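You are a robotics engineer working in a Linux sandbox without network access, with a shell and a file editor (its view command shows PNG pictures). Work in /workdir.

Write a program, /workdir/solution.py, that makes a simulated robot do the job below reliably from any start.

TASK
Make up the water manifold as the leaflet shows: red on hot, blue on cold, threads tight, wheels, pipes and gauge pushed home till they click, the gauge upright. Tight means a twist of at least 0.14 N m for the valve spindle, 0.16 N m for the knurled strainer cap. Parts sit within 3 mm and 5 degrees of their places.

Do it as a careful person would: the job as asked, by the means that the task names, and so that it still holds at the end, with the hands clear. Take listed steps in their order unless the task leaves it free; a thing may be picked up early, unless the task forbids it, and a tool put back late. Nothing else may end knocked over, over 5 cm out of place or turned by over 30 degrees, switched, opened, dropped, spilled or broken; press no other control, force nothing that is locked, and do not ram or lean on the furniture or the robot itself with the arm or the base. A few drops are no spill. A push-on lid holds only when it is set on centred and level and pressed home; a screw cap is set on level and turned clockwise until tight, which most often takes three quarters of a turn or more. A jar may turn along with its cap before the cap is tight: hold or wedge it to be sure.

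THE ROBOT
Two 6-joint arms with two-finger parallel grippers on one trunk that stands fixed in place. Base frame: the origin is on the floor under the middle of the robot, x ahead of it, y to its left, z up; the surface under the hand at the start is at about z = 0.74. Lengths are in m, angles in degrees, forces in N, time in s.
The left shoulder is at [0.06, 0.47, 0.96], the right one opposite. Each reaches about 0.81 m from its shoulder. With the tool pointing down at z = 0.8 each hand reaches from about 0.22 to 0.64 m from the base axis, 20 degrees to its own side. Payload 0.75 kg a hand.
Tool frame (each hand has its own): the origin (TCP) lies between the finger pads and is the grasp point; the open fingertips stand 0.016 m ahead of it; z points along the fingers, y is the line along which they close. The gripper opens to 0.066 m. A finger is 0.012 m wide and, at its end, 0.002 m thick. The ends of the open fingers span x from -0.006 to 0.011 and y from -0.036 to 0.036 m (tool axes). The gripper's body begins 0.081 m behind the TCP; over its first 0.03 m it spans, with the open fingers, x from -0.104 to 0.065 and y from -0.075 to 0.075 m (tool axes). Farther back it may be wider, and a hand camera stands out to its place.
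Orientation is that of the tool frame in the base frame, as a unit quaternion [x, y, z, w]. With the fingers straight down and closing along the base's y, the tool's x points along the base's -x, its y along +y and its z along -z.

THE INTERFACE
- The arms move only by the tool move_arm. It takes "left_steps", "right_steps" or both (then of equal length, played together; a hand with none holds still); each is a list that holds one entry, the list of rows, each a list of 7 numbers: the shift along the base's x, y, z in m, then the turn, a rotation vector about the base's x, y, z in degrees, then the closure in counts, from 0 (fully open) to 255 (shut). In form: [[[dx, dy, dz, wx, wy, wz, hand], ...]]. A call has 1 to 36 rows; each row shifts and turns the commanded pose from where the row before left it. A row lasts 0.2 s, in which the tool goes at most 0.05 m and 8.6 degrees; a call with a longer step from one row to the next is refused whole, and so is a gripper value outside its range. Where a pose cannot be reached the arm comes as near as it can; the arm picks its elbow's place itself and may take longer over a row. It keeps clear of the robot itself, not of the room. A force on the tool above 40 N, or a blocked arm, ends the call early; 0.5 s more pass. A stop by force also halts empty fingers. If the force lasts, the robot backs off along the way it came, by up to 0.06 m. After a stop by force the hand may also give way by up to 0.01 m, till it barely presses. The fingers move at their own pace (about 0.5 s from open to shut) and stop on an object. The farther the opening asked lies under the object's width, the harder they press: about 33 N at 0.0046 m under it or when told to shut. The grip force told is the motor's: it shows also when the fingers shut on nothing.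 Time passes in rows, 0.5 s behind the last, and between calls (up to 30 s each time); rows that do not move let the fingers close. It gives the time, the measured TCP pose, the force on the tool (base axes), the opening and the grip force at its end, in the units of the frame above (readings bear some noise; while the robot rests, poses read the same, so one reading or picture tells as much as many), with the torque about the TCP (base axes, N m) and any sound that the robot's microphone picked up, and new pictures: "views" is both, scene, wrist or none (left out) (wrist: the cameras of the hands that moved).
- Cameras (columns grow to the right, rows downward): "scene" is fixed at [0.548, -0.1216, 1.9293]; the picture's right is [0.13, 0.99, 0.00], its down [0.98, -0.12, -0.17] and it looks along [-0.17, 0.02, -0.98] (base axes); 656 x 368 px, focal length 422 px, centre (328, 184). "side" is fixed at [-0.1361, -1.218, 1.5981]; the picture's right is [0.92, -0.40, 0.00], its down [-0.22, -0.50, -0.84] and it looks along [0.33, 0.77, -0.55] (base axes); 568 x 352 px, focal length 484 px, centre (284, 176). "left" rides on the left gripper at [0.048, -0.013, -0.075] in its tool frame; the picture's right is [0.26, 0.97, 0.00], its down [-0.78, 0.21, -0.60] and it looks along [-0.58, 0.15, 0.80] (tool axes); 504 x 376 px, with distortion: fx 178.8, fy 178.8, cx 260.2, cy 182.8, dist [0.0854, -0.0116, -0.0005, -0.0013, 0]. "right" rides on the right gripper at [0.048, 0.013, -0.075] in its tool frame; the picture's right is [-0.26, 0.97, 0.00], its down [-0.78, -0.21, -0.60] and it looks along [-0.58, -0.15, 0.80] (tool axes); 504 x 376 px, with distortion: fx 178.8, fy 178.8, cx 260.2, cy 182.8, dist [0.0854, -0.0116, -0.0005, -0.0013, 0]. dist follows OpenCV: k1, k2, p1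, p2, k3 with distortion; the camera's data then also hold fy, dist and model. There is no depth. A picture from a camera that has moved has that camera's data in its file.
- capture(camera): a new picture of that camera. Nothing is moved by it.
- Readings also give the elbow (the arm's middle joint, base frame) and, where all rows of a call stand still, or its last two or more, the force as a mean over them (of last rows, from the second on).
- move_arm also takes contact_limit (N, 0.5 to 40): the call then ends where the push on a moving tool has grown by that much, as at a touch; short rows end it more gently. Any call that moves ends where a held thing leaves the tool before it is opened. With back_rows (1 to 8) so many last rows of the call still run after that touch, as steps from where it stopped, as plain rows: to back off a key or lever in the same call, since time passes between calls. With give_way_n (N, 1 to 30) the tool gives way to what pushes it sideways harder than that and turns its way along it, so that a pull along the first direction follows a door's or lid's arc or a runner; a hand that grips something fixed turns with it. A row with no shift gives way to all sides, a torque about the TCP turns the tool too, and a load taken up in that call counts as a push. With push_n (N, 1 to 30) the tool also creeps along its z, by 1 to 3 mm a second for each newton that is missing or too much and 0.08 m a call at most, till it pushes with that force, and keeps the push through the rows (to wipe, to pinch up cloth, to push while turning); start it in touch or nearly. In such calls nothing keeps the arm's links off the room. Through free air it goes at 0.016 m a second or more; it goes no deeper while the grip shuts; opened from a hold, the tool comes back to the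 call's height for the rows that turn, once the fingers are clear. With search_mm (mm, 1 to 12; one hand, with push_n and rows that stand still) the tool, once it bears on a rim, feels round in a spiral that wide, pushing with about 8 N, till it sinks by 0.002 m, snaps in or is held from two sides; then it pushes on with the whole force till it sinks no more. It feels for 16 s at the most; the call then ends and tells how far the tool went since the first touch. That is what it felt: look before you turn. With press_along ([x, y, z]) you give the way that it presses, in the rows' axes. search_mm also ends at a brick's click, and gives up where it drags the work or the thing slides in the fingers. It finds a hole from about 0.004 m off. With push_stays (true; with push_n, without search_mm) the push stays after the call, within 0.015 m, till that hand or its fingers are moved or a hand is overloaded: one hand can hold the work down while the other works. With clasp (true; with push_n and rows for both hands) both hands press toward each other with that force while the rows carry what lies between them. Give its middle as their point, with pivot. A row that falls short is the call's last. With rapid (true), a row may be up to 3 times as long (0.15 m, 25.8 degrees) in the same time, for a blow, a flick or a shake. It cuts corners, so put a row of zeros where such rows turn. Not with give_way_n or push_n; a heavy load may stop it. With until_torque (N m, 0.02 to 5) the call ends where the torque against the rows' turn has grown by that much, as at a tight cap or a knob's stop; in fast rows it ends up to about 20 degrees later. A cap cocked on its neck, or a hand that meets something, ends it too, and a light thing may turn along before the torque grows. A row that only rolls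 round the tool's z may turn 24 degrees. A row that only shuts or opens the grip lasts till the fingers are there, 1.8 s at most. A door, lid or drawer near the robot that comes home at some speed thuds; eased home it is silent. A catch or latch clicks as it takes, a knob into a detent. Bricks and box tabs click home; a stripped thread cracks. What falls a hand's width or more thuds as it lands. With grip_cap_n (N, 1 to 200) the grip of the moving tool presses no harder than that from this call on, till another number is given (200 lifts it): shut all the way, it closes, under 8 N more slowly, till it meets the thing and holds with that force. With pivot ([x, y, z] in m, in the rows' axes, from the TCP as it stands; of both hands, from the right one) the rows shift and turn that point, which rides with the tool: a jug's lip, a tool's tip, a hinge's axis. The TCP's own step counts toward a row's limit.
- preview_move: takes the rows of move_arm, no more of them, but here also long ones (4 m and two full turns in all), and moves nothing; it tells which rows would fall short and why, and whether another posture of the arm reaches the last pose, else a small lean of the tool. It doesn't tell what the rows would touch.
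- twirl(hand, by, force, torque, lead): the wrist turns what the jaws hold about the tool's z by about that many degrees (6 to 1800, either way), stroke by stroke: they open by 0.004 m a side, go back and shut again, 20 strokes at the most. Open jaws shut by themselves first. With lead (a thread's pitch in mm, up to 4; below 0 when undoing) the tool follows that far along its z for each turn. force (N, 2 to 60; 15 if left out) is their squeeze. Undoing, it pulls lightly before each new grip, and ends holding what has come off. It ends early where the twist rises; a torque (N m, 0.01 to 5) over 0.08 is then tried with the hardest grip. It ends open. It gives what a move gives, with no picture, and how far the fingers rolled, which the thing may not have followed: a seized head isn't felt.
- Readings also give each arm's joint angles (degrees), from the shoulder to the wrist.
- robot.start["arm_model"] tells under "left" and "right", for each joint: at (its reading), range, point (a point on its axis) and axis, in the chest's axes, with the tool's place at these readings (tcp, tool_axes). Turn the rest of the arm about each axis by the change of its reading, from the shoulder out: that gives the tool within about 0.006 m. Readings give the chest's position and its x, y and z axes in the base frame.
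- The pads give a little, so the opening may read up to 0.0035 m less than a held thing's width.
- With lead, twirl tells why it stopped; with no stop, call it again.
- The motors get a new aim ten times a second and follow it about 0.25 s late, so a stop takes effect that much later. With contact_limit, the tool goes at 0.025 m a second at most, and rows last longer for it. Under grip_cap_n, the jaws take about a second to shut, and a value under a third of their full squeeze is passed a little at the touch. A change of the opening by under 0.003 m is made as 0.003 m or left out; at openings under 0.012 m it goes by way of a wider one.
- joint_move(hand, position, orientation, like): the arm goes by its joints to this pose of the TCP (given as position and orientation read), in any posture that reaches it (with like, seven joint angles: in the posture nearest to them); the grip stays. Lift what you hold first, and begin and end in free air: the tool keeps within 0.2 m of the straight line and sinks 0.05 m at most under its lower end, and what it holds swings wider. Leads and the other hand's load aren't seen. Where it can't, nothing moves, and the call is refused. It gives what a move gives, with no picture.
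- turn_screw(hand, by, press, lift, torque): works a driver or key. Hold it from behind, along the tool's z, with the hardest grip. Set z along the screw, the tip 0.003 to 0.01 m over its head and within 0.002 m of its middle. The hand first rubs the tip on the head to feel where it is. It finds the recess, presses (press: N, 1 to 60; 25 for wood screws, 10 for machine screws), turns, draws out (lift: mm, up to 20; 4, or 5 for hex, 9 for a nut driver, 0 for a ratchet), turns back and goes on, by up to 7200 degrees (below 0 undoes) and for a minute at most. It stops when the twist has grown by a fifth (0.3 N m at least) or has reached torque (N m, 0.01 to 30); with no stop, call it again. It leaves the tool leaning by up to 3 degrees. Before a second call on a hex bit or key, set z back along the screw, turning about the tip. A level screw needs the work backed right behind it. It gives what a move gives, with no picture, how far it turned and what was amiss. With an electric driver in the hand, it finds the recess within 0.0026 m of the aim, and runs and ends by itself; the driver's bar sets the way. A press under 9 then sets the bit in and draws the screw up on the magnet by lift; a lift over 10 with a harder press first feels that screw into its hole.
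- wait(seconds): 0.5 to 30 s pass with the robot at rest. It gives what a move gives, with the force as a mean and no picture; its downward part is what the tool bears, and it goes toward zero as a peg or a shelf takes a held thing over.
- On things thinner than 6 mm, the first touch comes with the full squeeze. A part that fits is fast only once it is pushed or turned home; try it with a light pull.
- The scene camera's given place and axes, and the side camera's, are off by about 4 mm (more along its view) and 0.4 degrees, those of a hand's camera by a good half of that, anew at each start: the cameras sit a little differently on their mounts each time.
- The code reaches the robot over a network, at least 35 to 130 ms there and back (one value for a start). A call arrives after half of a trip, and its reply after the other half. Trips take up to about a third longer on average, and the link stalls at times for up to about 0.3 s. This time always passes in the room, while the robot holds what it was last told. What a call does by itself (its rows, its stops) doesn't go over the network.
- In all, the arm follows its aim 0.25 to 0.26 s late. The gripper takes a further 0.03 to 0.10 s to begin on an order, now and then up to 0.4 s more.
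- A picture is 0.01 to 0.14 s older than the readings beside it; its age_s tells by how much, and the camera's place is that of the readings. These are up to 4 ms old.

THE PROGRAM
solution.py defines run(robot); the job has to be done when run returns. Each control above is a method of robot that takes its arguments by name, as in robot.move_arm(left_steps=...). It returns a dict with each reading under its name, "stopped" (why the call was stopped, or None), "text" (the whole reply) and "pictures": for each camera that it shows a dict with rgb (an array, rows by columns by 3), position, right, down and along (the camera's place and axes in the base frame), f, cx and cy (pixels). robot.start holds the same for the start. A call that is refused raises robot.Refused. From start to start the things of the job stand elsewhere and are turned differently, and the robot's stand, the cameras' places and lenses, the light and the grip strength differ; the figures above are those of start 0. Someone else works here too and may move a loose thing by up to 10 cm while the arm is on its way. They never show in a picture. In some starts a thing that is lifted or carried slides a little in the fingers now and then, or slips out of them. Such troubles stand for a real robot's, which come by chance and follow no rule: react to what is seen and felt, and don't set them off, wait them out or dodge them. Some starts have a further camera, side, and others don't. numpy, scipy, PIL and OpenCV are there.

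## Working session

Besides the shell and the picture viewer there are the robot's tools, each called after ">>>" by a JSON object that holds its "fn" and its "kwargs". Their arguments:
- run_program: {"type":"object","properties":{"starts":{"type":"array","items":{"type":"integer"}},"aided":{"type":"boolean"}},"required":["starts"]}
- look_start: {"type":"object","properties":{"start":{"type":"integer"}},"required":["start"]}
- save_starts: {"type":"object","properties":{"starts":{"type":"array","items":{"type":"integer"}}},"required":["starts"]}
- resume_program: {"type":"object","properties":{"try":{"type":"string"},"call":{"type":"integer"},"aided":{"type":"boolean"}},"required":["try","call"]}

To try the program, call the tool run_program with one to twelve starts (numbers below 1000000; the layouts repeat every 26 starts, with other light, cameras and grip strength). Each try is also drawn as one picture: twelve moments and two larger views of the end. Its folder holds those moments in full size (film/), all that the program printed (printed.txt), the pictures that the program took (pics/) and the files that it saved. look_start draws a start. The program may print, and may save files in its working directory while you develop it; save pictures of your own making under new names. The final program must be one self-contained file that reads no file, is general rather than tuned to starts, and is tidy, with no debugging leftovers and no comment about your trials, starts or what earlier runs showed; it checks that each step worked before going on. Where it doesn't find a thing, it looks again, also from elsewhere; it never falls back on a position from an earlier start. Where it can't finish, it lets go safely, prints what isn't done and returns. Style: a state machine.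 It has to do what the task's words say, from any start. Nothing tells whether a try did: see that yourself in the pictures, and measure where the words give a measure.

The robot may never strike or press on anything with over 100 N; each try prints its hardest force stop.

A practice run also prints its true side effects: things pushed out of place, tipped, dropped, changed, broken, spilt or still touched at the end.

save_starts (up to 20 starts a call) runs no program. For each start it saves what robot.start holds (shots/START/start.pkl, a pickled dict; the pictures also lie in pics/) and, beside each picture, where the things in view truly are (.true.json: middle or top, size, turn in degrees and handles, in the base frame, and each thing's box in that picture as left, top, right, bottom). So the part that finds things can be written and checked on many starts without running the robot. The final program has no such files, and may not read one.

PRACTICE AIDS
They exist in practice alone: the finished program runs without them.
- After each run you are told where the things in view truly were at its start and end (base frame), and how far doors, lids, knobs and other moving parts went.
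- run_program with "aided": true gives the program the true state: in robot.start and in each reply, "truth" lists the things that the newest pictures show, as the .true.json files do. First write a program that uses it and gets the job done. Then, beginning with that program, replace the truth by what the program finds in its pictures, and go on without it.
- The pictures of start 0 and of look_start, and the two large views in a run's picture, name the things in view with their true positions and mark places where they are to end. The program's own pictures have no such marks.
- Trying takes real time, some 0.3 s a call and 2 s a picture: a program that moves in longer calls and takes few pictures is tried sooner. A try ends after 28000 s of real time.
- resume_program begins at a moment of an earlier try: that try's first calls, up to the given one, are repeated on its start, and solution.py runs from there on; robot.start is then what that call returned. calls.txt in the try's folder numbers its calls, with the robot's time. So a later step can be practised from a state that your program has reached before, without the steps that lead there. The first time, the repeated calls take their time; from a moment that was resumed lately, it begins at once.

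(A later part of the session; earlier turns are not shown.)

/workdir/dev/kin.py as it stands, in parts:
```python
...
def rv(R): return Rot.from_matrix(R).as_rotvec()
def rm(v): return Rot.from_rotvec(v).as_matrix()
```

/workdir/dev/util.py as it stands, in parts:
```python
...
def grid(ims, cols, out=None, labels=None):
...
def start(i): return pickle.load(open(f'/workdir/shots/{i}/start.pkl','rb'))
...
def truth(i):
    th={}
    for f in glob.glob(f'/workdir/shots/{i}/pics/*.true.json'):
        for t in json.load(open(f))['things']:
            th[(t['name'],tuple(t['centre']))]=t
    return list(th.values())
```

View /workdir/v/a.png

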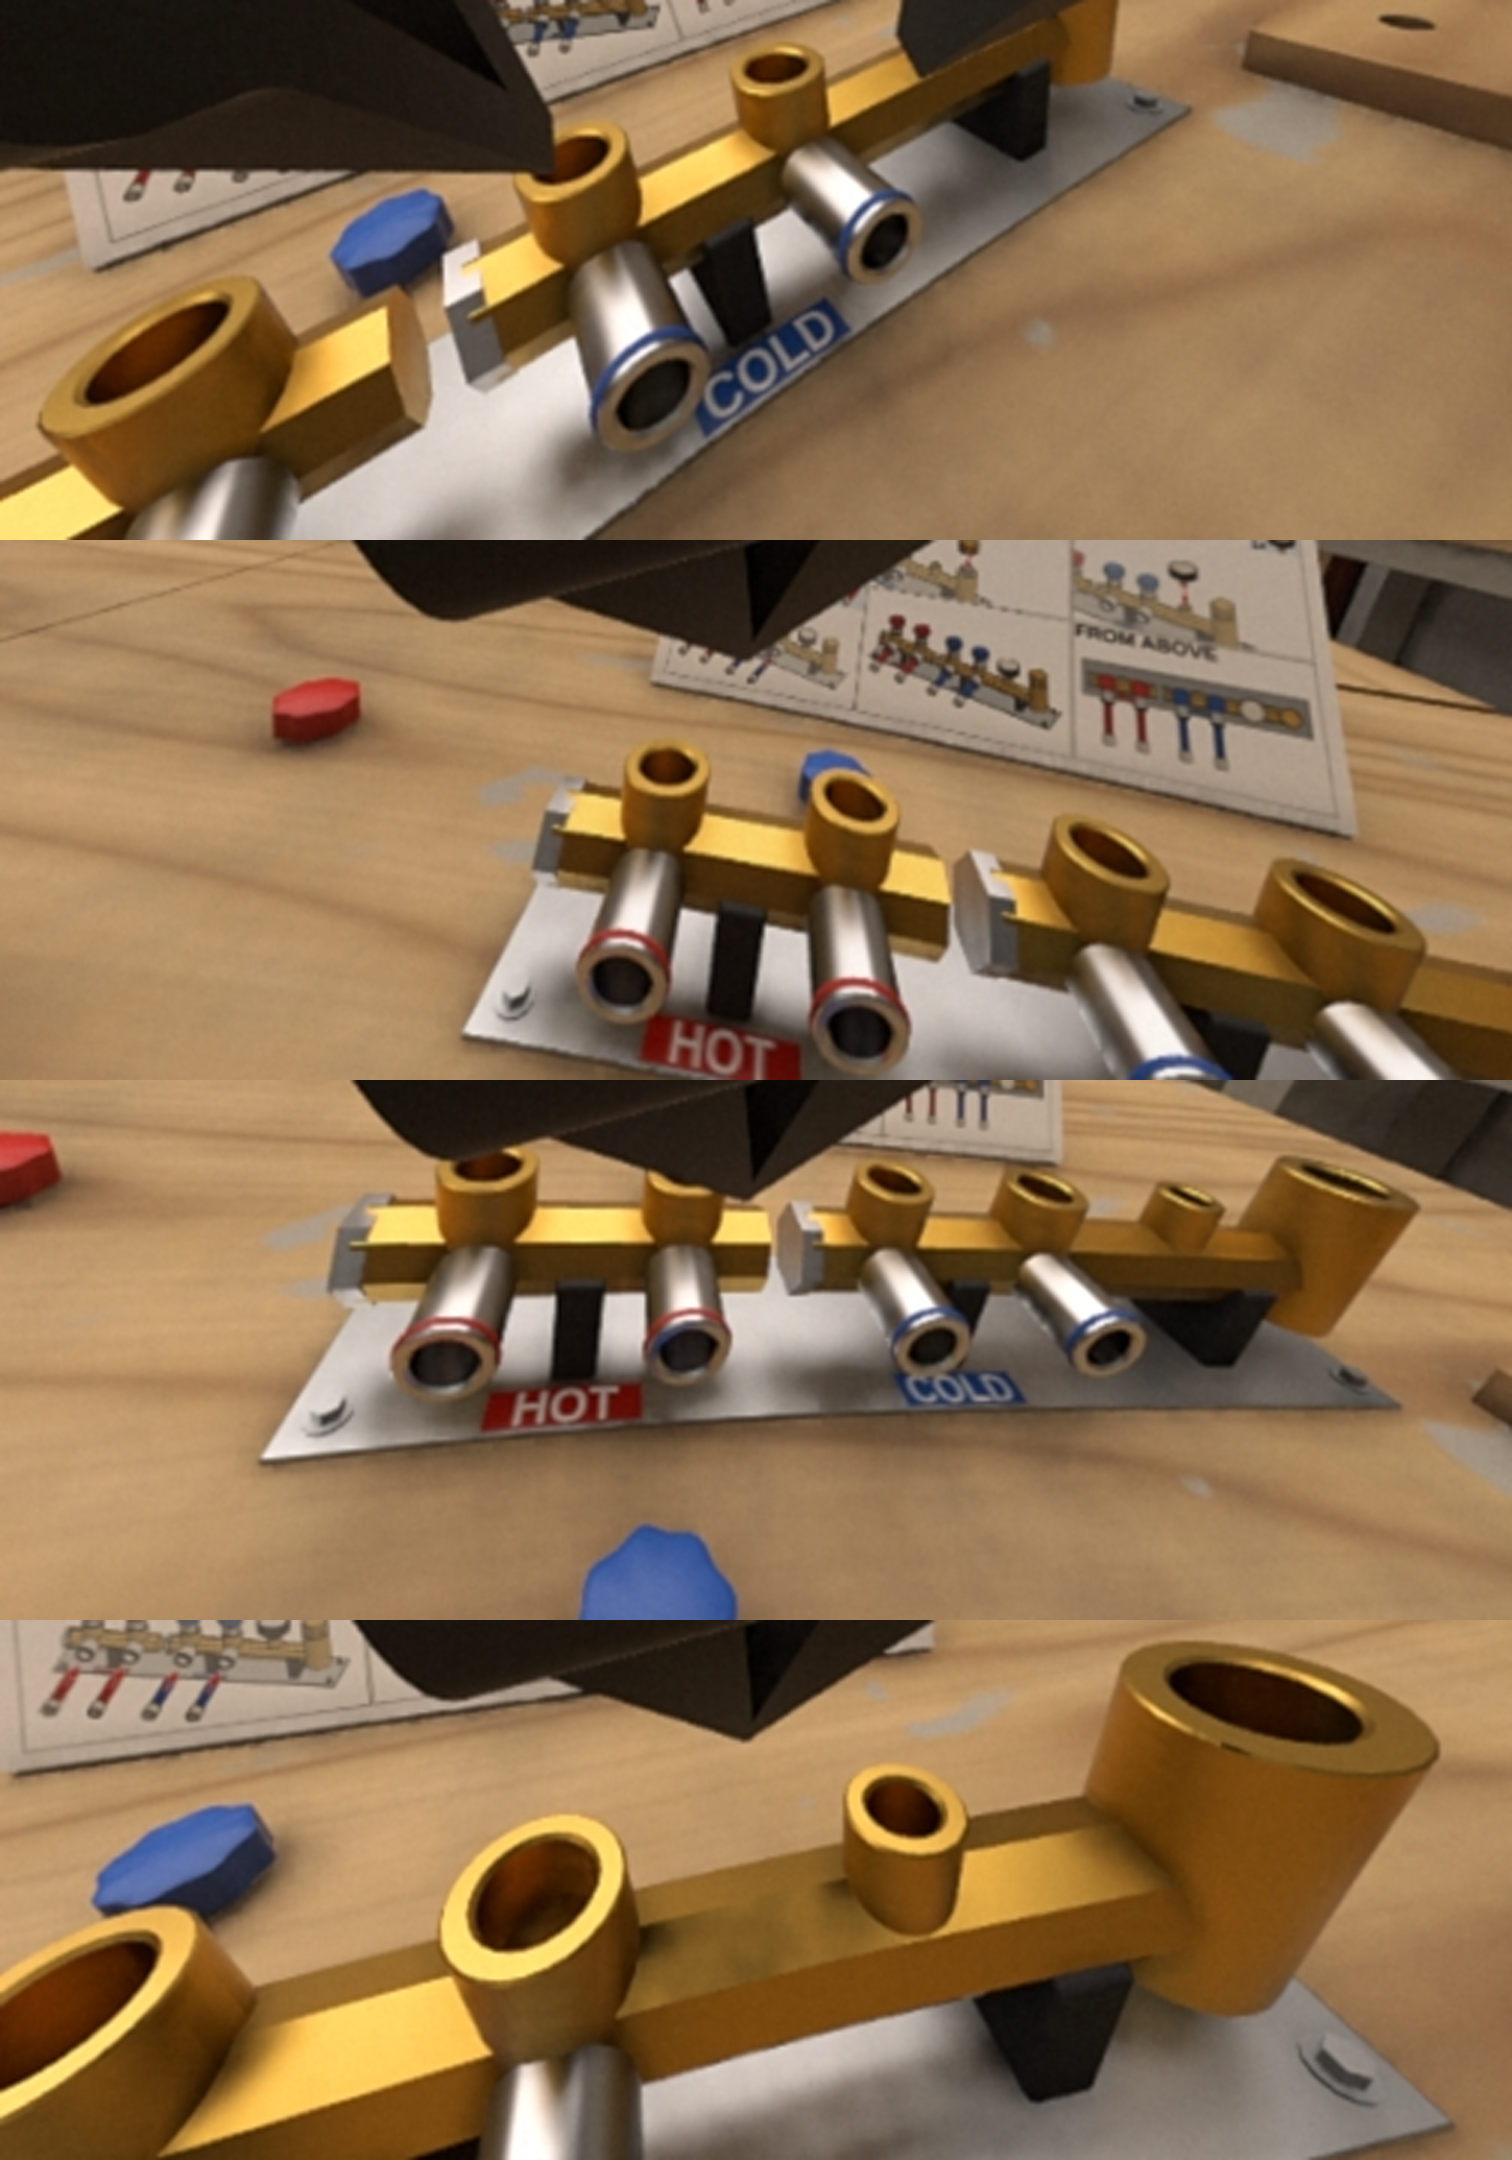

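View /workdir/v/b.png

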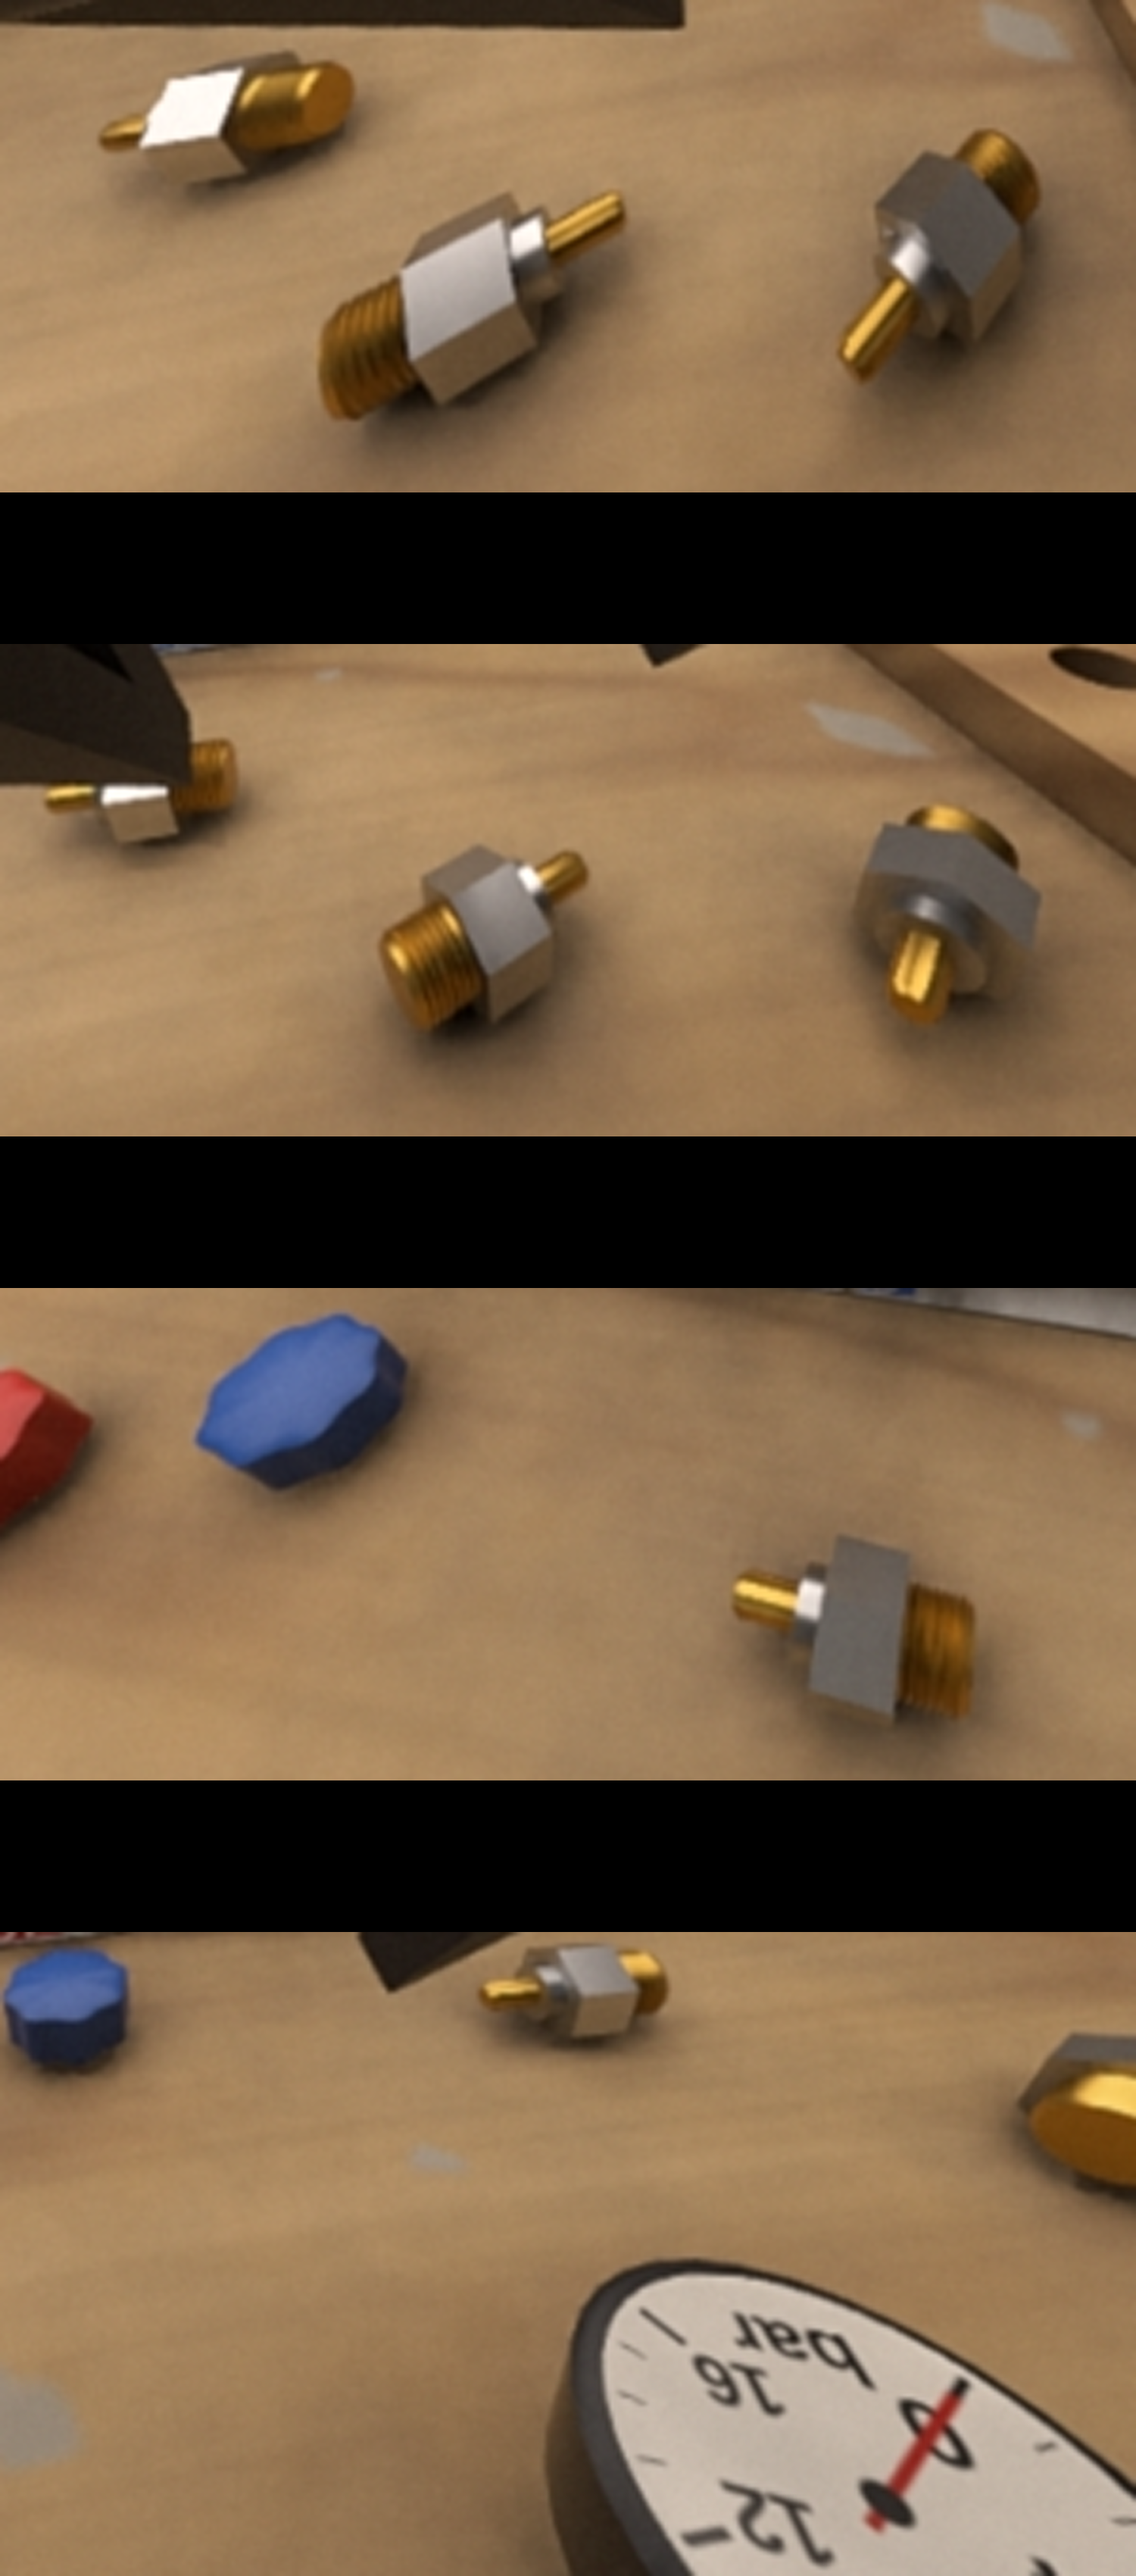

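```bash
cd /workdir/dev; cat > edge.py <<'E'
import numpy as np, cv2
from kin import *
class Cam:
    def __init__(s,pic,p=None,R=None):
        s.p=np.array(pic['position'],float) if p is None else p
        s.R=rm(rv(np.array([pic['right'],pic['down'],pic['along']],float).T)) if R is None else R
        s.f=pic['f']; s.c=np.array([pic['cx'],pic['cy']])-0.5; s.k=np.array(pic.get('dist',np.zeros(5)),float); s.rgb=pic['rgb']; s.pic=pic
    def moved(s,p,R): return Cam(s.pic,p,R)
    def lens(s,Q):
        z=np.maximum(Q[...,2],1e-3); x=Q[...,0]/z; y=Q[...,1]/z; k1,k2,p1,p2,_=s.k
        r2=np.minimum(x*x+y*y,4.0); g=1+k1*r2+k2*r2*r2
        return np.stack([x*g+2*p1*x*y+p2*(r2+2*x*x),y*g+p1*(r2+2*y*y)+2*p2*x*y],-1)*s.f+s.c
    def px(s,P): return s.lens((np.asarray(P)-s.p)@s.R)
def frame(axis):
    return {'z':np.eye(3),'-x':np.array([[0,0,-1],[0,1,0],[1,0,0.]]),'y':np.array([[1,0,0],[0,0,1],[0,-1,0.]])}[axis]
class Solid:
    def __init__(s,base,A,h,r=None,poly=None,bore=None,rings=(),n=24,tag=''):
        s.base=np.array(base,float); s.A=A; s.h=h; s.r=r; s.bore=bore; s.rings=rings; s.n=n; s.tag=tag
        s.poly=np.array(poly,float) if poly is not None else None
    def planes(s):
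        if s.poly is None:
            a=np.arange(16)*np.pi/8; N=np.c_[np.cos(a),np.sin(a)]; d=np.full(16,s.r*0.98)
        else:
            e=np.roll(s.poly,-1,0)-s.poly; N=np.c_[e[:,1],-e[:,0]]; N/=np.linalg.norm(N,axis=1)[:,None]; d=(N*s.poly).sum(1)
        N=np.vstack([np.c_[N,np.zeros(len(N))],[0,0,1],[0,0,-1]]); d=np.r_[d,s.h,0]
        N=N@s.A.T; return N,d+N@s.base
    def samples(s,eye,step=0.004,counts=None):
        P=[];T=[];K=[]
        def line(a,b,kind,m):
            t=(np.arange(m)+0.5)/m; P.append(a+t[:,None]*(b-a)); T.append(np.tile((b-a)/np.linalg.norm(b-a),(m,1))); K.extend([kind]*m)
        def circle(r,z,kind):
            a=(np.arange(s.n)+0.5)*2*np.pi/s.n; P.append(np.c_[r*np.cos(a),r*np.sin(a),np.full(s.n,z)]); T.append(np.c_[-np.sin(a),np.cos(a),0*a]); K.extend([kind]*s.n)
        if s.poly is None:
            circle(s.r,0,'foot'); circle(s.r,s.h,'rim')
            if s.bore: circle(s.bore,s.h,'bore')
            e=(eye-s.base)@s.A; a0=np.arctan2(e[1],e[0]); da=np.arccos(min(1,s.r/np.hypot(e[0],e[1])))
            for a in (a0-da,a0+da):
                line(np.array([s.r*np.cos(a),s.r*np.sin(a),0]),np.array([s.r*np.cos(a),s.r*np.sin(a),s.h]),'side',counts[0])
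        else:
            for i,(a,b) in enumerate(zip(s.poly,np.roll(s.poly,-1,0))):
                line(np.r_[a,0],np.r_[a,s.h],'side',counts[0]); line(np.r_[a,0],np.r_[b,0],'foot',counts[1+i]); line(np.r_[a,s.h],np.r_[b,s.h],'rim',counts[1+i])
        return np.vstack(P)@s.A.T+s.base,np.vstack(T)@s.A.T,[s.tag+':'+k for k in K]
    def counts(s,step=0.005):
        c=[max(1,int(s.h/step))]
        if s.poly is not None: c+=[max(1,int(np.linalg.norm(b-a)/step)) for a,b in zip(s.poly,np.roll(s.poly,-1,0))]
        return c
def hidden(P,eye,solids,eps=0.0003):
    hid=np.zeros(len(P),bool); D=P-eye
    for s in solids:
        N,d=s.planes(); num=d-eps-N@eye; den=D@N.T
        with np.errstate(divide='ignore',invalid='ignore'): t=num/den
        lo=np.where(den<0,t,0).max(1); hi=np.where(den>0,t,1).min(1)
        hid|=np.minimum(hi,1)>np.maximum(lo,0)
    return hid
def ngon(n,r,ph=0): a=np.radians(ph)+np.arange(n)*2*np.pi/n; return np.c_[r*np.cos(a),r*np.sin(a)]
def rect(x0,x1,y0,y1): return np.array([[x0,y0],[x1,y0],[x1,y1],[x0,y1]])
def gather(solids,eye,counts=None):
    counts=counts or [s.counts() for s in solids]
    S=[s.samples(eye,counts=c) for s,c in zip(solids,counts)]
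    return np.vstack([a[0] for a in S]),np.vstack([a[1] for a in S]),np.array(sum([a[2] for a in S],[])),counts
def strength(img,uv,n,R,step=0.5):
    t=np.arange(-R-0.5,R+0.5+1e-6,step); tan=np.c_[-n[:,1],n[:,0]]; prof=0
    for o in (-1,0,1):
        pts=(uv[:,None,:]+o*0.8*tan[:,None,:]+t[None,:,None]*n[:,None,:]).astype(np.float32)
        prof=prof+cv2.remap(img,pts[...,0],pts[...,1],cv2.INTER_CUBIC,borderMode=cv2.BORDER_REPLICATE)/3
    k=int(round(1/step)); return t[:-k]+0.5,np.linalg.norm(prof[:,k:]-prof[:,:-k],axis=2)
def draw(cam,P,s=3,col=(0,255,0),im=None):
    if im is None: im=cv2.resize(cam.rgb,None,fx=s,fy=s,interpolation=cv2.INTER_CUBIC)
    for u in cam.px(P):
        if np.abs(u).max()<2000: cv2.circle(im,tuple(int(x) for x in np.round(((u+0.5)*s-0.5)*8)),8,col,-1,cv2.LINE_AA,3)
    return im
E
cat > mani.py <<'E'
from edge import *
G0=dict(y1=0.0,y2=-65,y3=-145,y4=-210,yg=-277,ys=-347,zb=45,rb=15,hb=72,bb=10,rg=10,hg=68,bg=6,rs=20,hs=85,fs=15,bs=13,ro=12,xo=50,bo=8,af=26,
  px0=-40,px1=40,py0=-372,py1=38,pz=3,h0=-92,h1=32,c1=-112,rr=12.5,xr=46)
def manifold(g,o):
    g={k:v/1000 for k,v in g.items()}; o=np.array(o,float); S=[]
    for k in ('y1','y2','y3','y4'):
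        S.append(Solid(o+[0,g[k],g['zb']],frame('z'),g['hb']-g['zb'],g['rb'],bore=g['bb'],tag='boss'))
        S.append(Solid(o+[0,g[k],g['zb']],frame('-x'),g['xo'],g['ro'],bore=g['bo'],tag='out'))
    S.append(Solid(o+[0,g['yg'],g['zb']],frame('z'),g['hg']-g['zb'],g['rg'],bore=g['bg'],tag='gb',n=16))
    S.append(Solid(o+[0,g['ys'],g['fs']],frame('z'),g['hs']-g['fs'],g['rs'],bore=g['bs'],tag='sb',n=32))
    hexa=ngon(6,g['af']/np.sqrt(3))
    S.append(Solid(o+[0,g['h0'],g['zb']],frame('y'),g['h1']-g['h0'],poly=hexa,tag='bar'))
    S.append(Solid(o+[0,g['ys'],g['zb']],frame('y'),g['c1']-g['ys'],poly=hexa,tag='bar'))
    S.append(Solid(o,frame('z'),g['pz'],poly=rect(g['px0'],g['px1'],g['py0'],g['py1']),tag='plate'))
    return S
E
python3 -c "
from util import *; from mani import *
s=start(0); ims=[]
S=manifold(G0,[0.507,0.062,0.74])
for n,b in (('side',(280,120,400,240)),('scene',(245,200,425,280))):
    c=Cam(s['pictures'][n]); P,T,K,_=gather(S,c.p); P=P[~hidden(P,c.p,S)]
    im=draw(c,P,8); ims.append(im[b[1]*8:b[3]*8,b[0]*8:b[2]*8])
grid(ims,1,'../v/a.png')
log=pickle.load(open('../runs/005_start0/log.pkl','rb'))
pics=[l['r']['pictures'][l['side']] for l in log if l['r'].get('pictures') and l['side']!='scene']
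ims=[]
for k in (3,7,12,15,33,36,40,42):
    c=Cam(pics[k]); P,T,K,_=gather(S,c.p); P=P[~hidden(P,c.p,S)]; ims.append(draw(c,P,2)[:400])
grid(ims,2,'../v/b.png')
"
```

```text
(no output)
```

View /workdir/v/a.png

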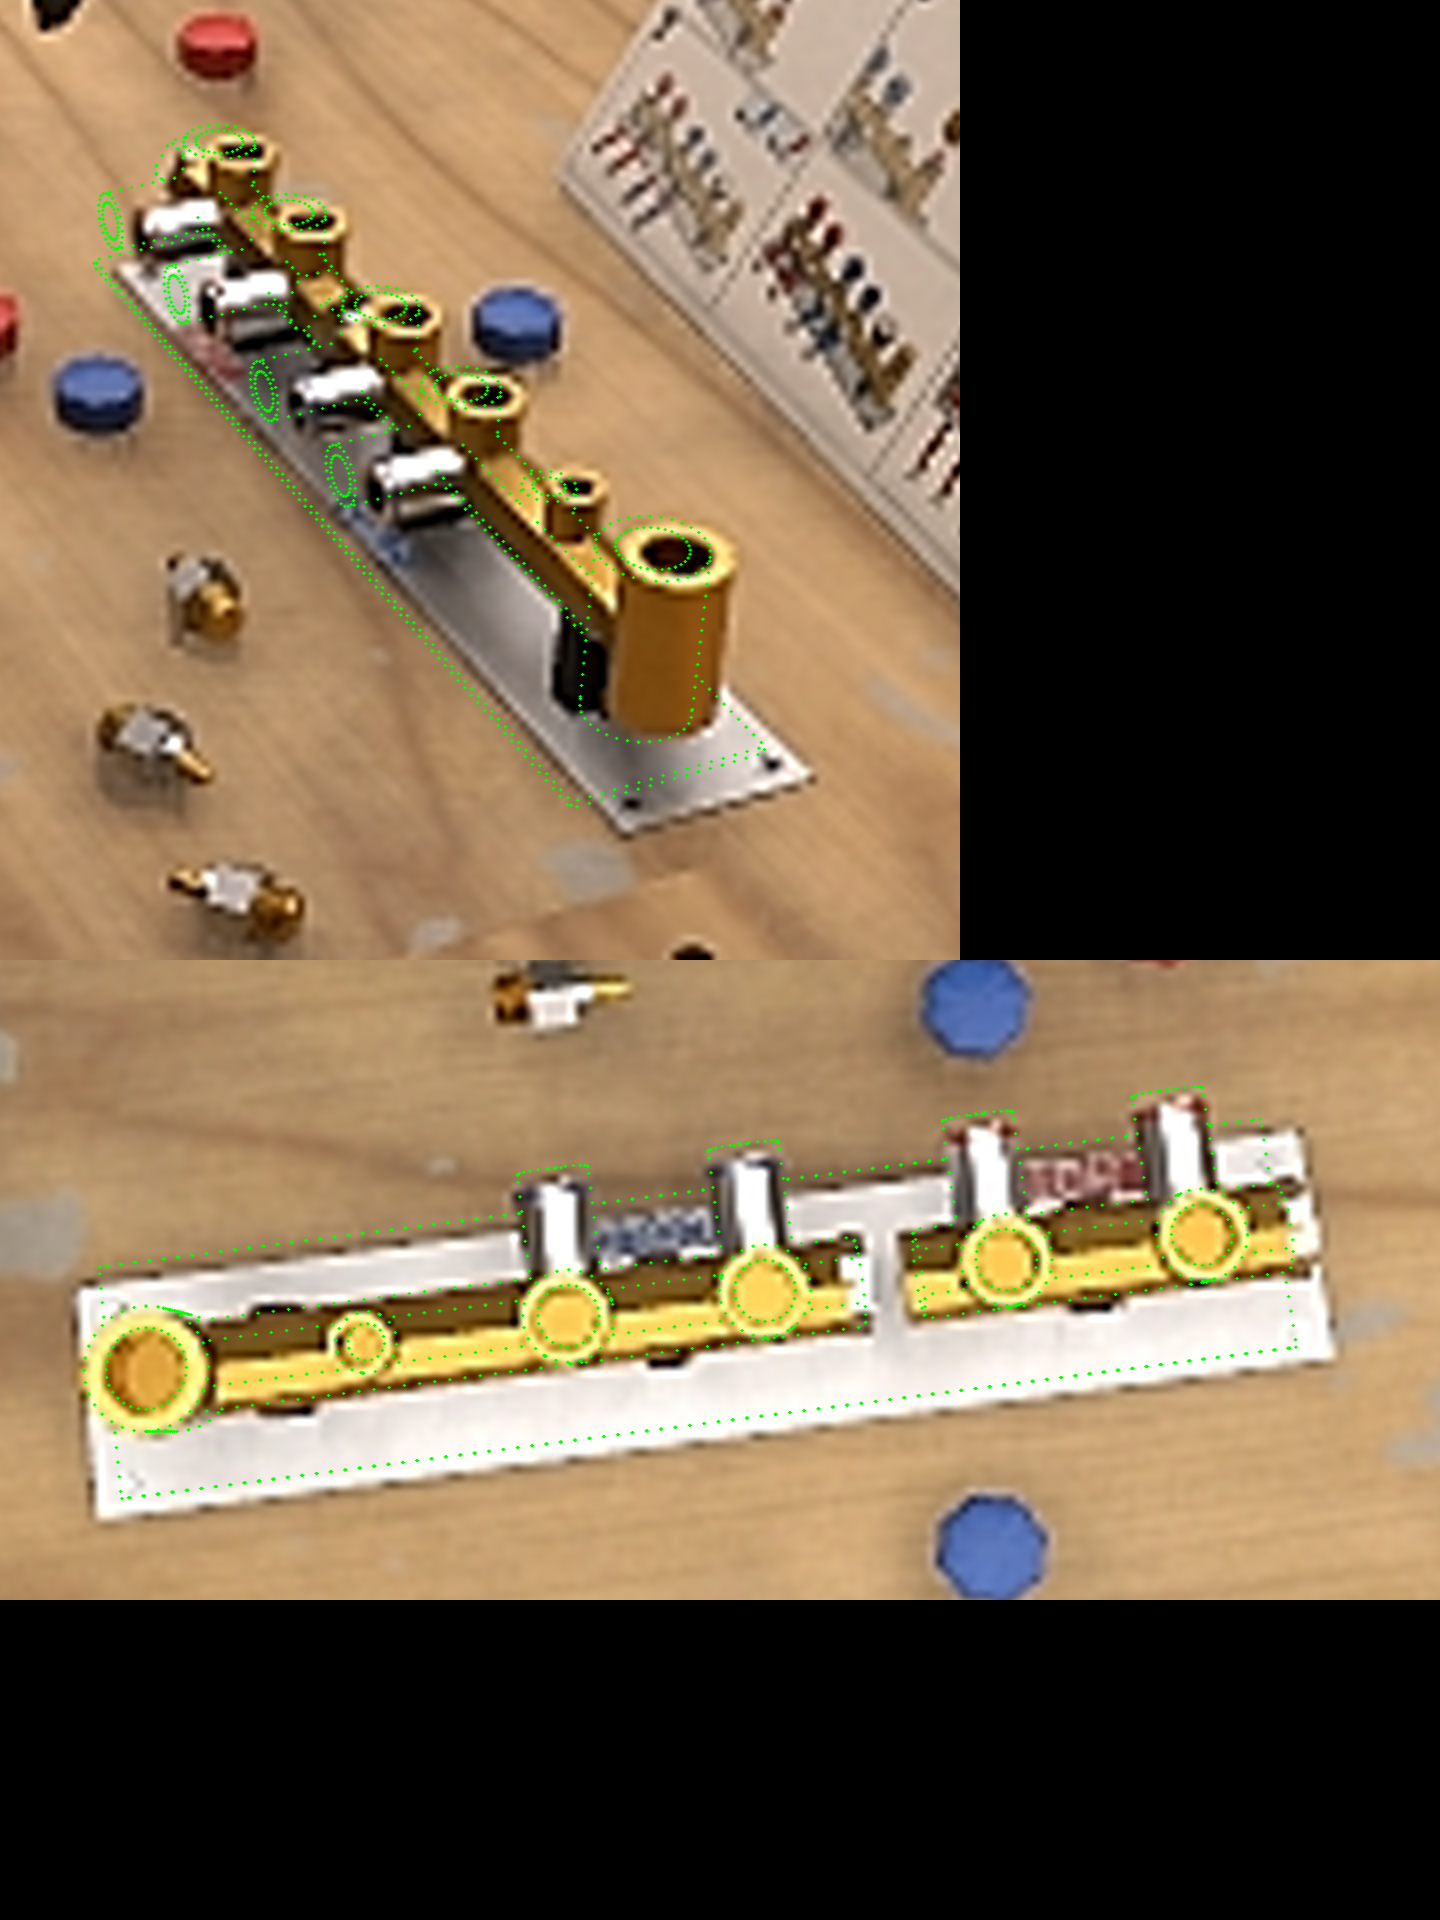

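View /workdir/v/b.png

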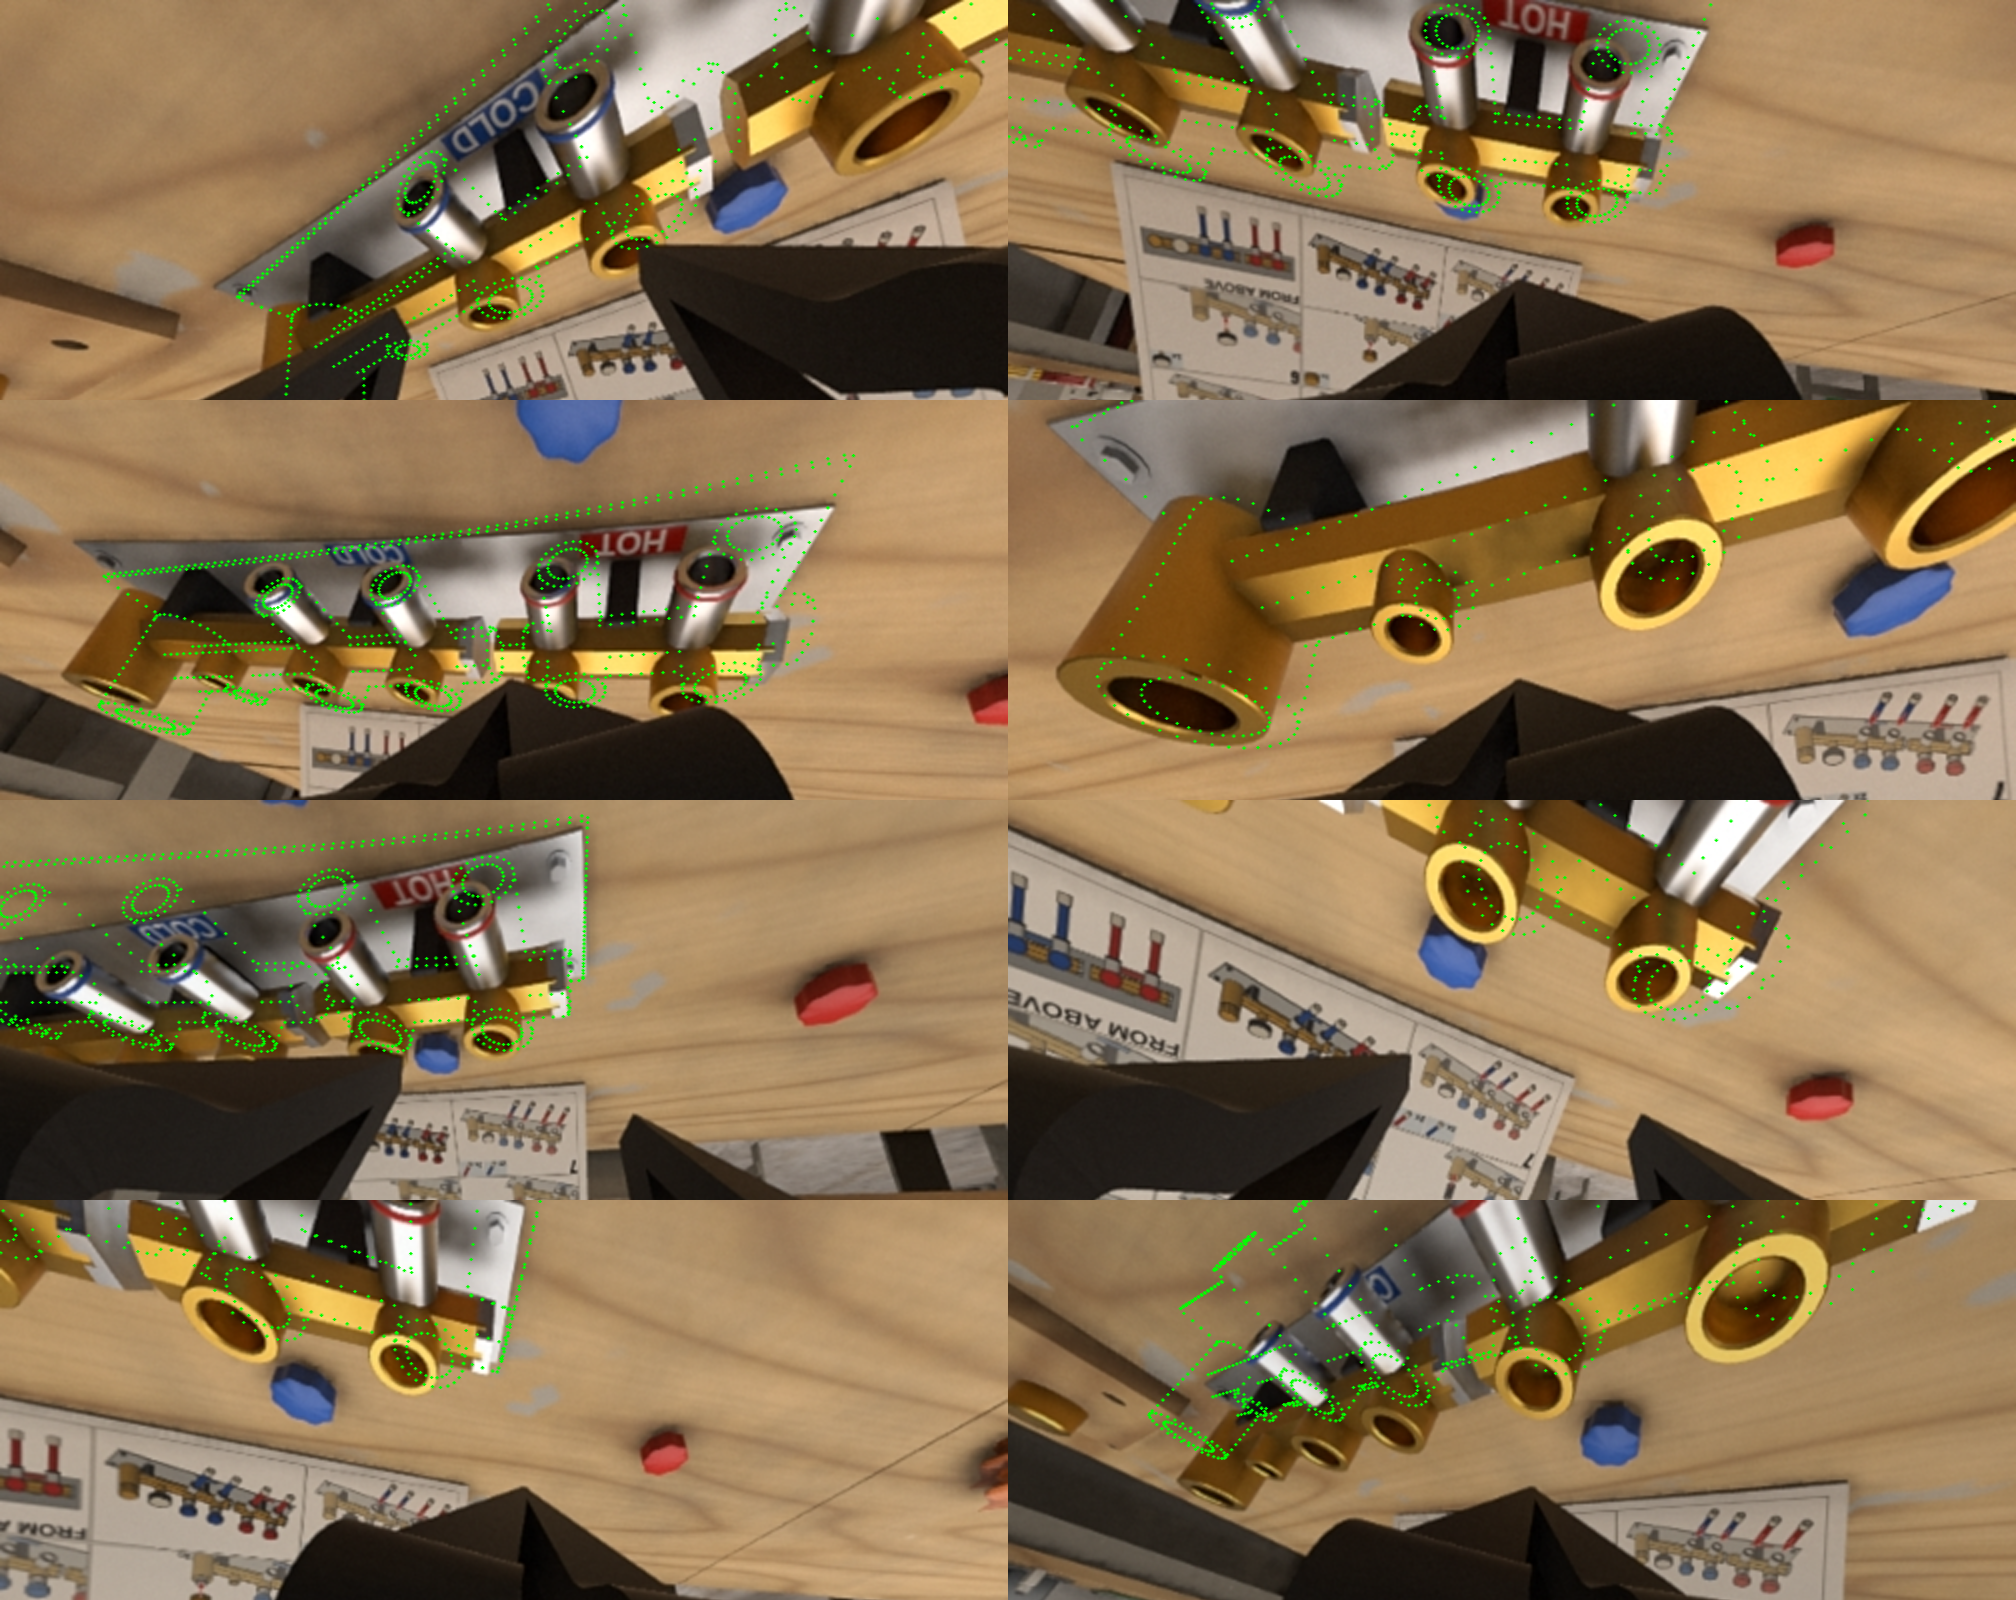

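```bash
cd /workdir/dev; cat > ba.py <<'E'
from util import *; from mani import *
import time
np.set_printoptions(precision=2,suppress=True,linewidth=200)
def usable(cam,S,mask=None,drop=()):
    P,T,K,cnt=gather(S,cam.p); uv=cam.px(P); h,w=cam.rgb.shape[:2]
    ok=((P-cam.p)@cam.R[:,2]>0.02)&(uv[:,0]>4)&(uv[:,0]<w-5)&(uv[:,1]>4)&(uv[:,1]<h-5)
    for d in drop: ok&=K!=d
    i=np.flatnonzero(ok); ok[i]=~hidden(P[i],cam.p,S)
    if mask is not None:
        i=np.flatnonzero(ok); ok[i]=~mask[uv[i,1].round().astype(int),uv[i,0].round().astype(int)]
    t=cam.px(P+T*1e-4)-uv; L=np.linalg.norm(t,axis=1); ok&=L>0.15*np.median(L[ok]) if ok.any() else ok
    n=np.c_[-t[:,1],t[:,0]]/np.maximum(L,1e-9)[:,None]
    return P,uv,n,K,ok,cnt
def assoc(img,uv,n,sig,floor=6):
    t,g=strength(img,uv,n,np.ceil(2.5*sig+1))
    pk=(g[:,1:-1]>=g[:,:-2])&(g[:,1:-1]>g[:,2:])
    den=g[:,:-2]-2*g[:,1:-1]+g[:,2:]; off=t[1:-1]+0.25*(g[:,:-2]-g[:,2:])/np.minimum(den,-1e-6)
    s=np.where(pk,np.minimum(g[:,1:-1],40)**2*np.exp(-0.5*(np.clip(off,-99,99)/sig)**2),0)
    j=s.argmax(1); r=np.arange(len(uv)); return off[r,j],s[r,j]/(s.sum(1)+floor**2*2)
def posejac(cam,P,n):
    uv=cam.px(P); J=[]
    for k in range(6):
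        d=np.zeros(6); d[k]=1e-5; c=cam.moved(cam.p+d[:3],rm(d[3:])@cam.R); J.append(((c.px(P)-uv)*n).sum(1)/1e-5)
    return np.array(J).T
def darkmask(rgb):
    d=(cv2.GaussianBlur(rgb,(0,0),1).max(2)<62).astype(np.uint8); d=cv2.morphologyEx(d,cv2.MORPH_OPEN,np.ones((5,5)))
    n,lab=cv2.connectedComponents(d); keep=set(lab[-1])|set(lab[150:,0])|set(lab[150:,-1]); keep.discard(0)
    return cv2.dilate(np.isin(lab,list(keep)).astype(np.uint8),np.ones((9,9)))>0
def orimaps(rgb,sig):
    im=cv2.GaussianBlur(rgb.astype(np.float32),(0,0),0.8); gx=cv2.Sobel(im,cv2.CV_32F,1,0)/8; gy=cv2.Sobel(im,cv2.CV_32F,0,1)/8
    M=[]
    for a in np.arange(8)*np.pi/8:
        al=np.linalg.norm(gx*np.cos(a)+gy*np.sin(a),axis=2); ac=np.linalg.norm(-gx*np.sin(a)+gy*np.cos(a),axis=2)
        m=np.clip((al-ac)/15,-1,1).astype(np.float32); M.append(cv2.GaussianBlur(m,(0,0),sig))
    return np.array(M)
def coarse(cam,S,mask,tcp,rng=8,step=1.0):
    P,uv,n,K,ok,_=usable(cam,S,None,DROP); P=P[ok]; n=n[ok]
    if len(P)<50: return None
    M=orimaps(cam.rgb,2.0); M[:,mask]=0; k=np.round(np.arctan2(n[:,1],n[:,0])/np.pi*8).astype(int)%8
    g=np.radians(np.arange(-rng,rng+.01,step)); W=np.array(np.meshgrid(g,g,g)).reshape(3,-1).T
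    out=[]
    for piv in (tcp,cam.p):
        Rs=Rot.from_rotvec(W).as_matrix(); ps=piv+Rs@(cam.p-piv)
        Q=(P[None,::2]-ps[:,None])@(Rs@cam.R); u=cam.lens(Q).round().astype(int)
        sc=M[k[None,::2],np.clip(u[...,1],0,375),np.clip(u[...,0],0,503)].mean(1)
        out+=[cam.moved(ps[j],Rs[j]@cam.R) for j in np.argsort(-sc)[[0,5,20]]]
    return out
DROP=('bar:foot','bar:rim','plate:foot','plate:side','boss:foot','gb:foot','out:foot')
def refine(cam,S,mask,sigs=(5,4,3,3,2,2,1.5,1,1),prior=(0.006,0.08)):
    img=cam.rgb.astype(np.float32); c0=cam
    for sig in sigs:
        P,uv,n,K,ok,_=usable(cam,S,mask,DROP); P,uv,n=P[ok],uv[ok],n[ok]
        if len(P)<30: return cam,0,0
        off,w=assoc(img,uv,n,sig); J=posejac(cam,P,n); x0=np.r_[cam.p-c0.p,rv(cam.R@c0.R.T)]
        L=np.diag(np.r_[[prior[0]**-2]*3,[prior[1]**-2]*3]); d=np.zeros(6)
        for it in range(4):
            ww=w/(1+((J@d-off)/sig*1.5)**2)/sig**2*0.2
            d=np.linalg.solve(J.T@(J*ww[:,None])+L,J.T@(ww*off)-L@x0)
        cam=cam.moved(cam.p+d[:3],rm(d[3:])@cam.R)
    return cam,float((w*(np.abs(off)<1)).mean()),len(P)
def bundle(views,G,keys,sigs,model=manifold,drop=None):
    G=dict(G)
    for sig in sigs:
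        H=np.eye(len(keys))*0.01; b=np.zeros(len(keys)); back=[]; tot=[]
        for v in views:
            cam=v['cam']; S=model(G,v['o']); P,uv,n,K,ok,cnt=usable(cam,S,v['mask'],DROP if drop is None else drop)
            if ok.sum()<30: back.append(None); continue
            off,w=assoc(cam.rgb.astype(np.float32),uv[ok],n[ok],sig); w=w/(1+(off/sig*1.5)**2)/sig**2*0.2
            Jp=posejac(cam,P[ok],n[ok]); Jg=[]
            for k in keys:
                g=dict(G); g[k]+=0.01; Jg.append(((cam.px(gather(model(g,v['o']),cam.p,cnt)[0][ok])-uv[ok])*n[ok]).sum(1)/0.01)
            Jg=np.array(Jg).T; c0=v['cam0']; x0=np.r_[cam.p-c0.p,rv(cam.R@c0.R.T)]; L=np.diag(np.r_[[v['pr'][0]**-2]*3,[v['pr'][1]**-2]*3])
            A=np.linalg.inv(Jp.T@(Jp*w[:,None])+L); B=Jp.T@(Jg*w[:,None]); c=Jp.T@(w*off)-L@x0
            H+=Jg.T@(Jg*w[:,None])-B.T@A@B; b+=Jg.T@(w*off)-B.T@A@c; back.append((A,B,c)); v['q']=float((np.abs(off)<0.7).mean()); v['n']=ok.sum(); v['H']=np.linalg.inv(A)-L
        d=np.linalg.solve(H,b)
        for k,x in zip(keys,d): G[k]=round(float(G[k]+x),2)
        for v,bk in zip(views,back):
            if bk: x=bk[0]@(bk[2]-bk[1]@d); v['cam']=v['cam'].moved(v['cam'].p+x[:3],rm(x[3:])@v['cam'].R)
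        print(sig,np.mean([v.get('q',0) for v in views]).round(3),np.abs(d).max().round(2),flush=True)
    return G
if __name__=='__main__':
    G=dict(G0,py0=-380,py1=48,px0=-41,px1=43,xo=46,ox=0,oy=0)
    def model(g,o): return manifold(g,np.array(o)+[g['ox']/1000,g['oy']/1000,0])
    views=[]
    for i in range(26):
        s=start(i); pp=[t['centre'] for t in truth(i) if 'pipe' in t['name']]
        if len(pp)<4: continue
        o=[pp[0][0]+0.171,min(p[1] for p in pp)-0.137+0.062,0.74]
        for n in ('scene','side'):
            c=Cam(s['pictures'][n]); mask=cv2.dilate(cv2.morphologyEx((c.rgb.max(2)-c.rgb.min(2)<14).astype(np.uint8)&(c.rgb.max(2)<110).astype(np.uint8),cv2.MORPH_OPEN,np.ones((5,5))),np.ones((5,5)))>0
            c2,q,m=refine(c,manifold(G,o),mask,(3,3,2,2,1.5,1),(0.004,0.007))
            if q>0.35 and m>300: views.append(dict(cam=c2,cam0=c,o=o,mask=mask,pr=(0.004,0.007)))
        print(i,np.round(o,3),len(views))
    G=bundle(views,G,[k for k in G if k not in('y1','rr','xr','h0','h1','c1','pz')],(1.5,1.5,1,1,0.7,0.7),model)
    print(G); pickle.dump(G,open('G1.pkl','wb'))
E
time python3 ba.py
```

```text
0 [0.51 0.06 0.74] 2
1 [0.51 0.16 0.74] 4
2 [0.56 0.16 0.74] 6
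3 [0.56 0.16 0.74] 8
4 [0.56 0.16 0.74] 10
5 [0.56 0.16 0.74] 12
6 [0.51 0.11 0.74] 14
7 [0.56 0.16 0.74] 16
8 [0.51 0.26 0.74] 18
9 [0.51 0.26 0.74] 20
10 [0.56 0.06 0.74] 22
11 [0.56 0.21 0.74] 24
12 [0.56 0.06 0.74] 26
13 [0.56 0.16 0.74] 28
14 [0.56 0.11 0.74] 30
15 [0.51 0.11 0.74] 32
16 [0.51 0.16 0.74] 34
17 [0.56 0.21 0.74] 36
18 [0.56 0.16 0.74] 38
19 [0.51 0.26 0.74] 40
20 [0.56 0.06 0.74] 42
21 [0.51 0.21 0.74] 44
22 [0.56 0.16 0.74] 46
23 [0.51 0.11 0.74] 48
24 [0.56 0.11 0.74] 50
25 [0.56 0.16 0.74] 52
1.5 0.684 5.65
1.5 0.724 2.28
1 0.796 0.97
1 0.815 0.83
0.7 0.838 0.74
0.7 0.843 0.63
{'y1': 0.0, 'y2': -65.15, 'y3': -145.1, 'y4': -210.13, 'yg': -276.49, 'ys': -345.28, 'zb': 44.89, 'rb': 14.09, 'hb': 74.95, 'bb': 10.61, 'rg': 9.11, 'hg': 73.13, 'bg': 7.39, 'rs': 19.68, 'hs': 89.0, 'fs': 23.88, 'bs': 12.43, 'ro': 11.4, 'xo': 45.77, 'bo': 8.21, 'af': 28.27, 'px0': -34.64, 'px1': 44.53, 'py0': -379.84, 'py1': 49.16, 'pz': 3, 'h0': -92, 'h1': 32, 'c1': -112, 'rr': 12.5, 'xr': 46, 'ox': 5.57, 'oy': -5.4}
real	0m26.847s
user	0m26.936s
sys	0m0.076s
```

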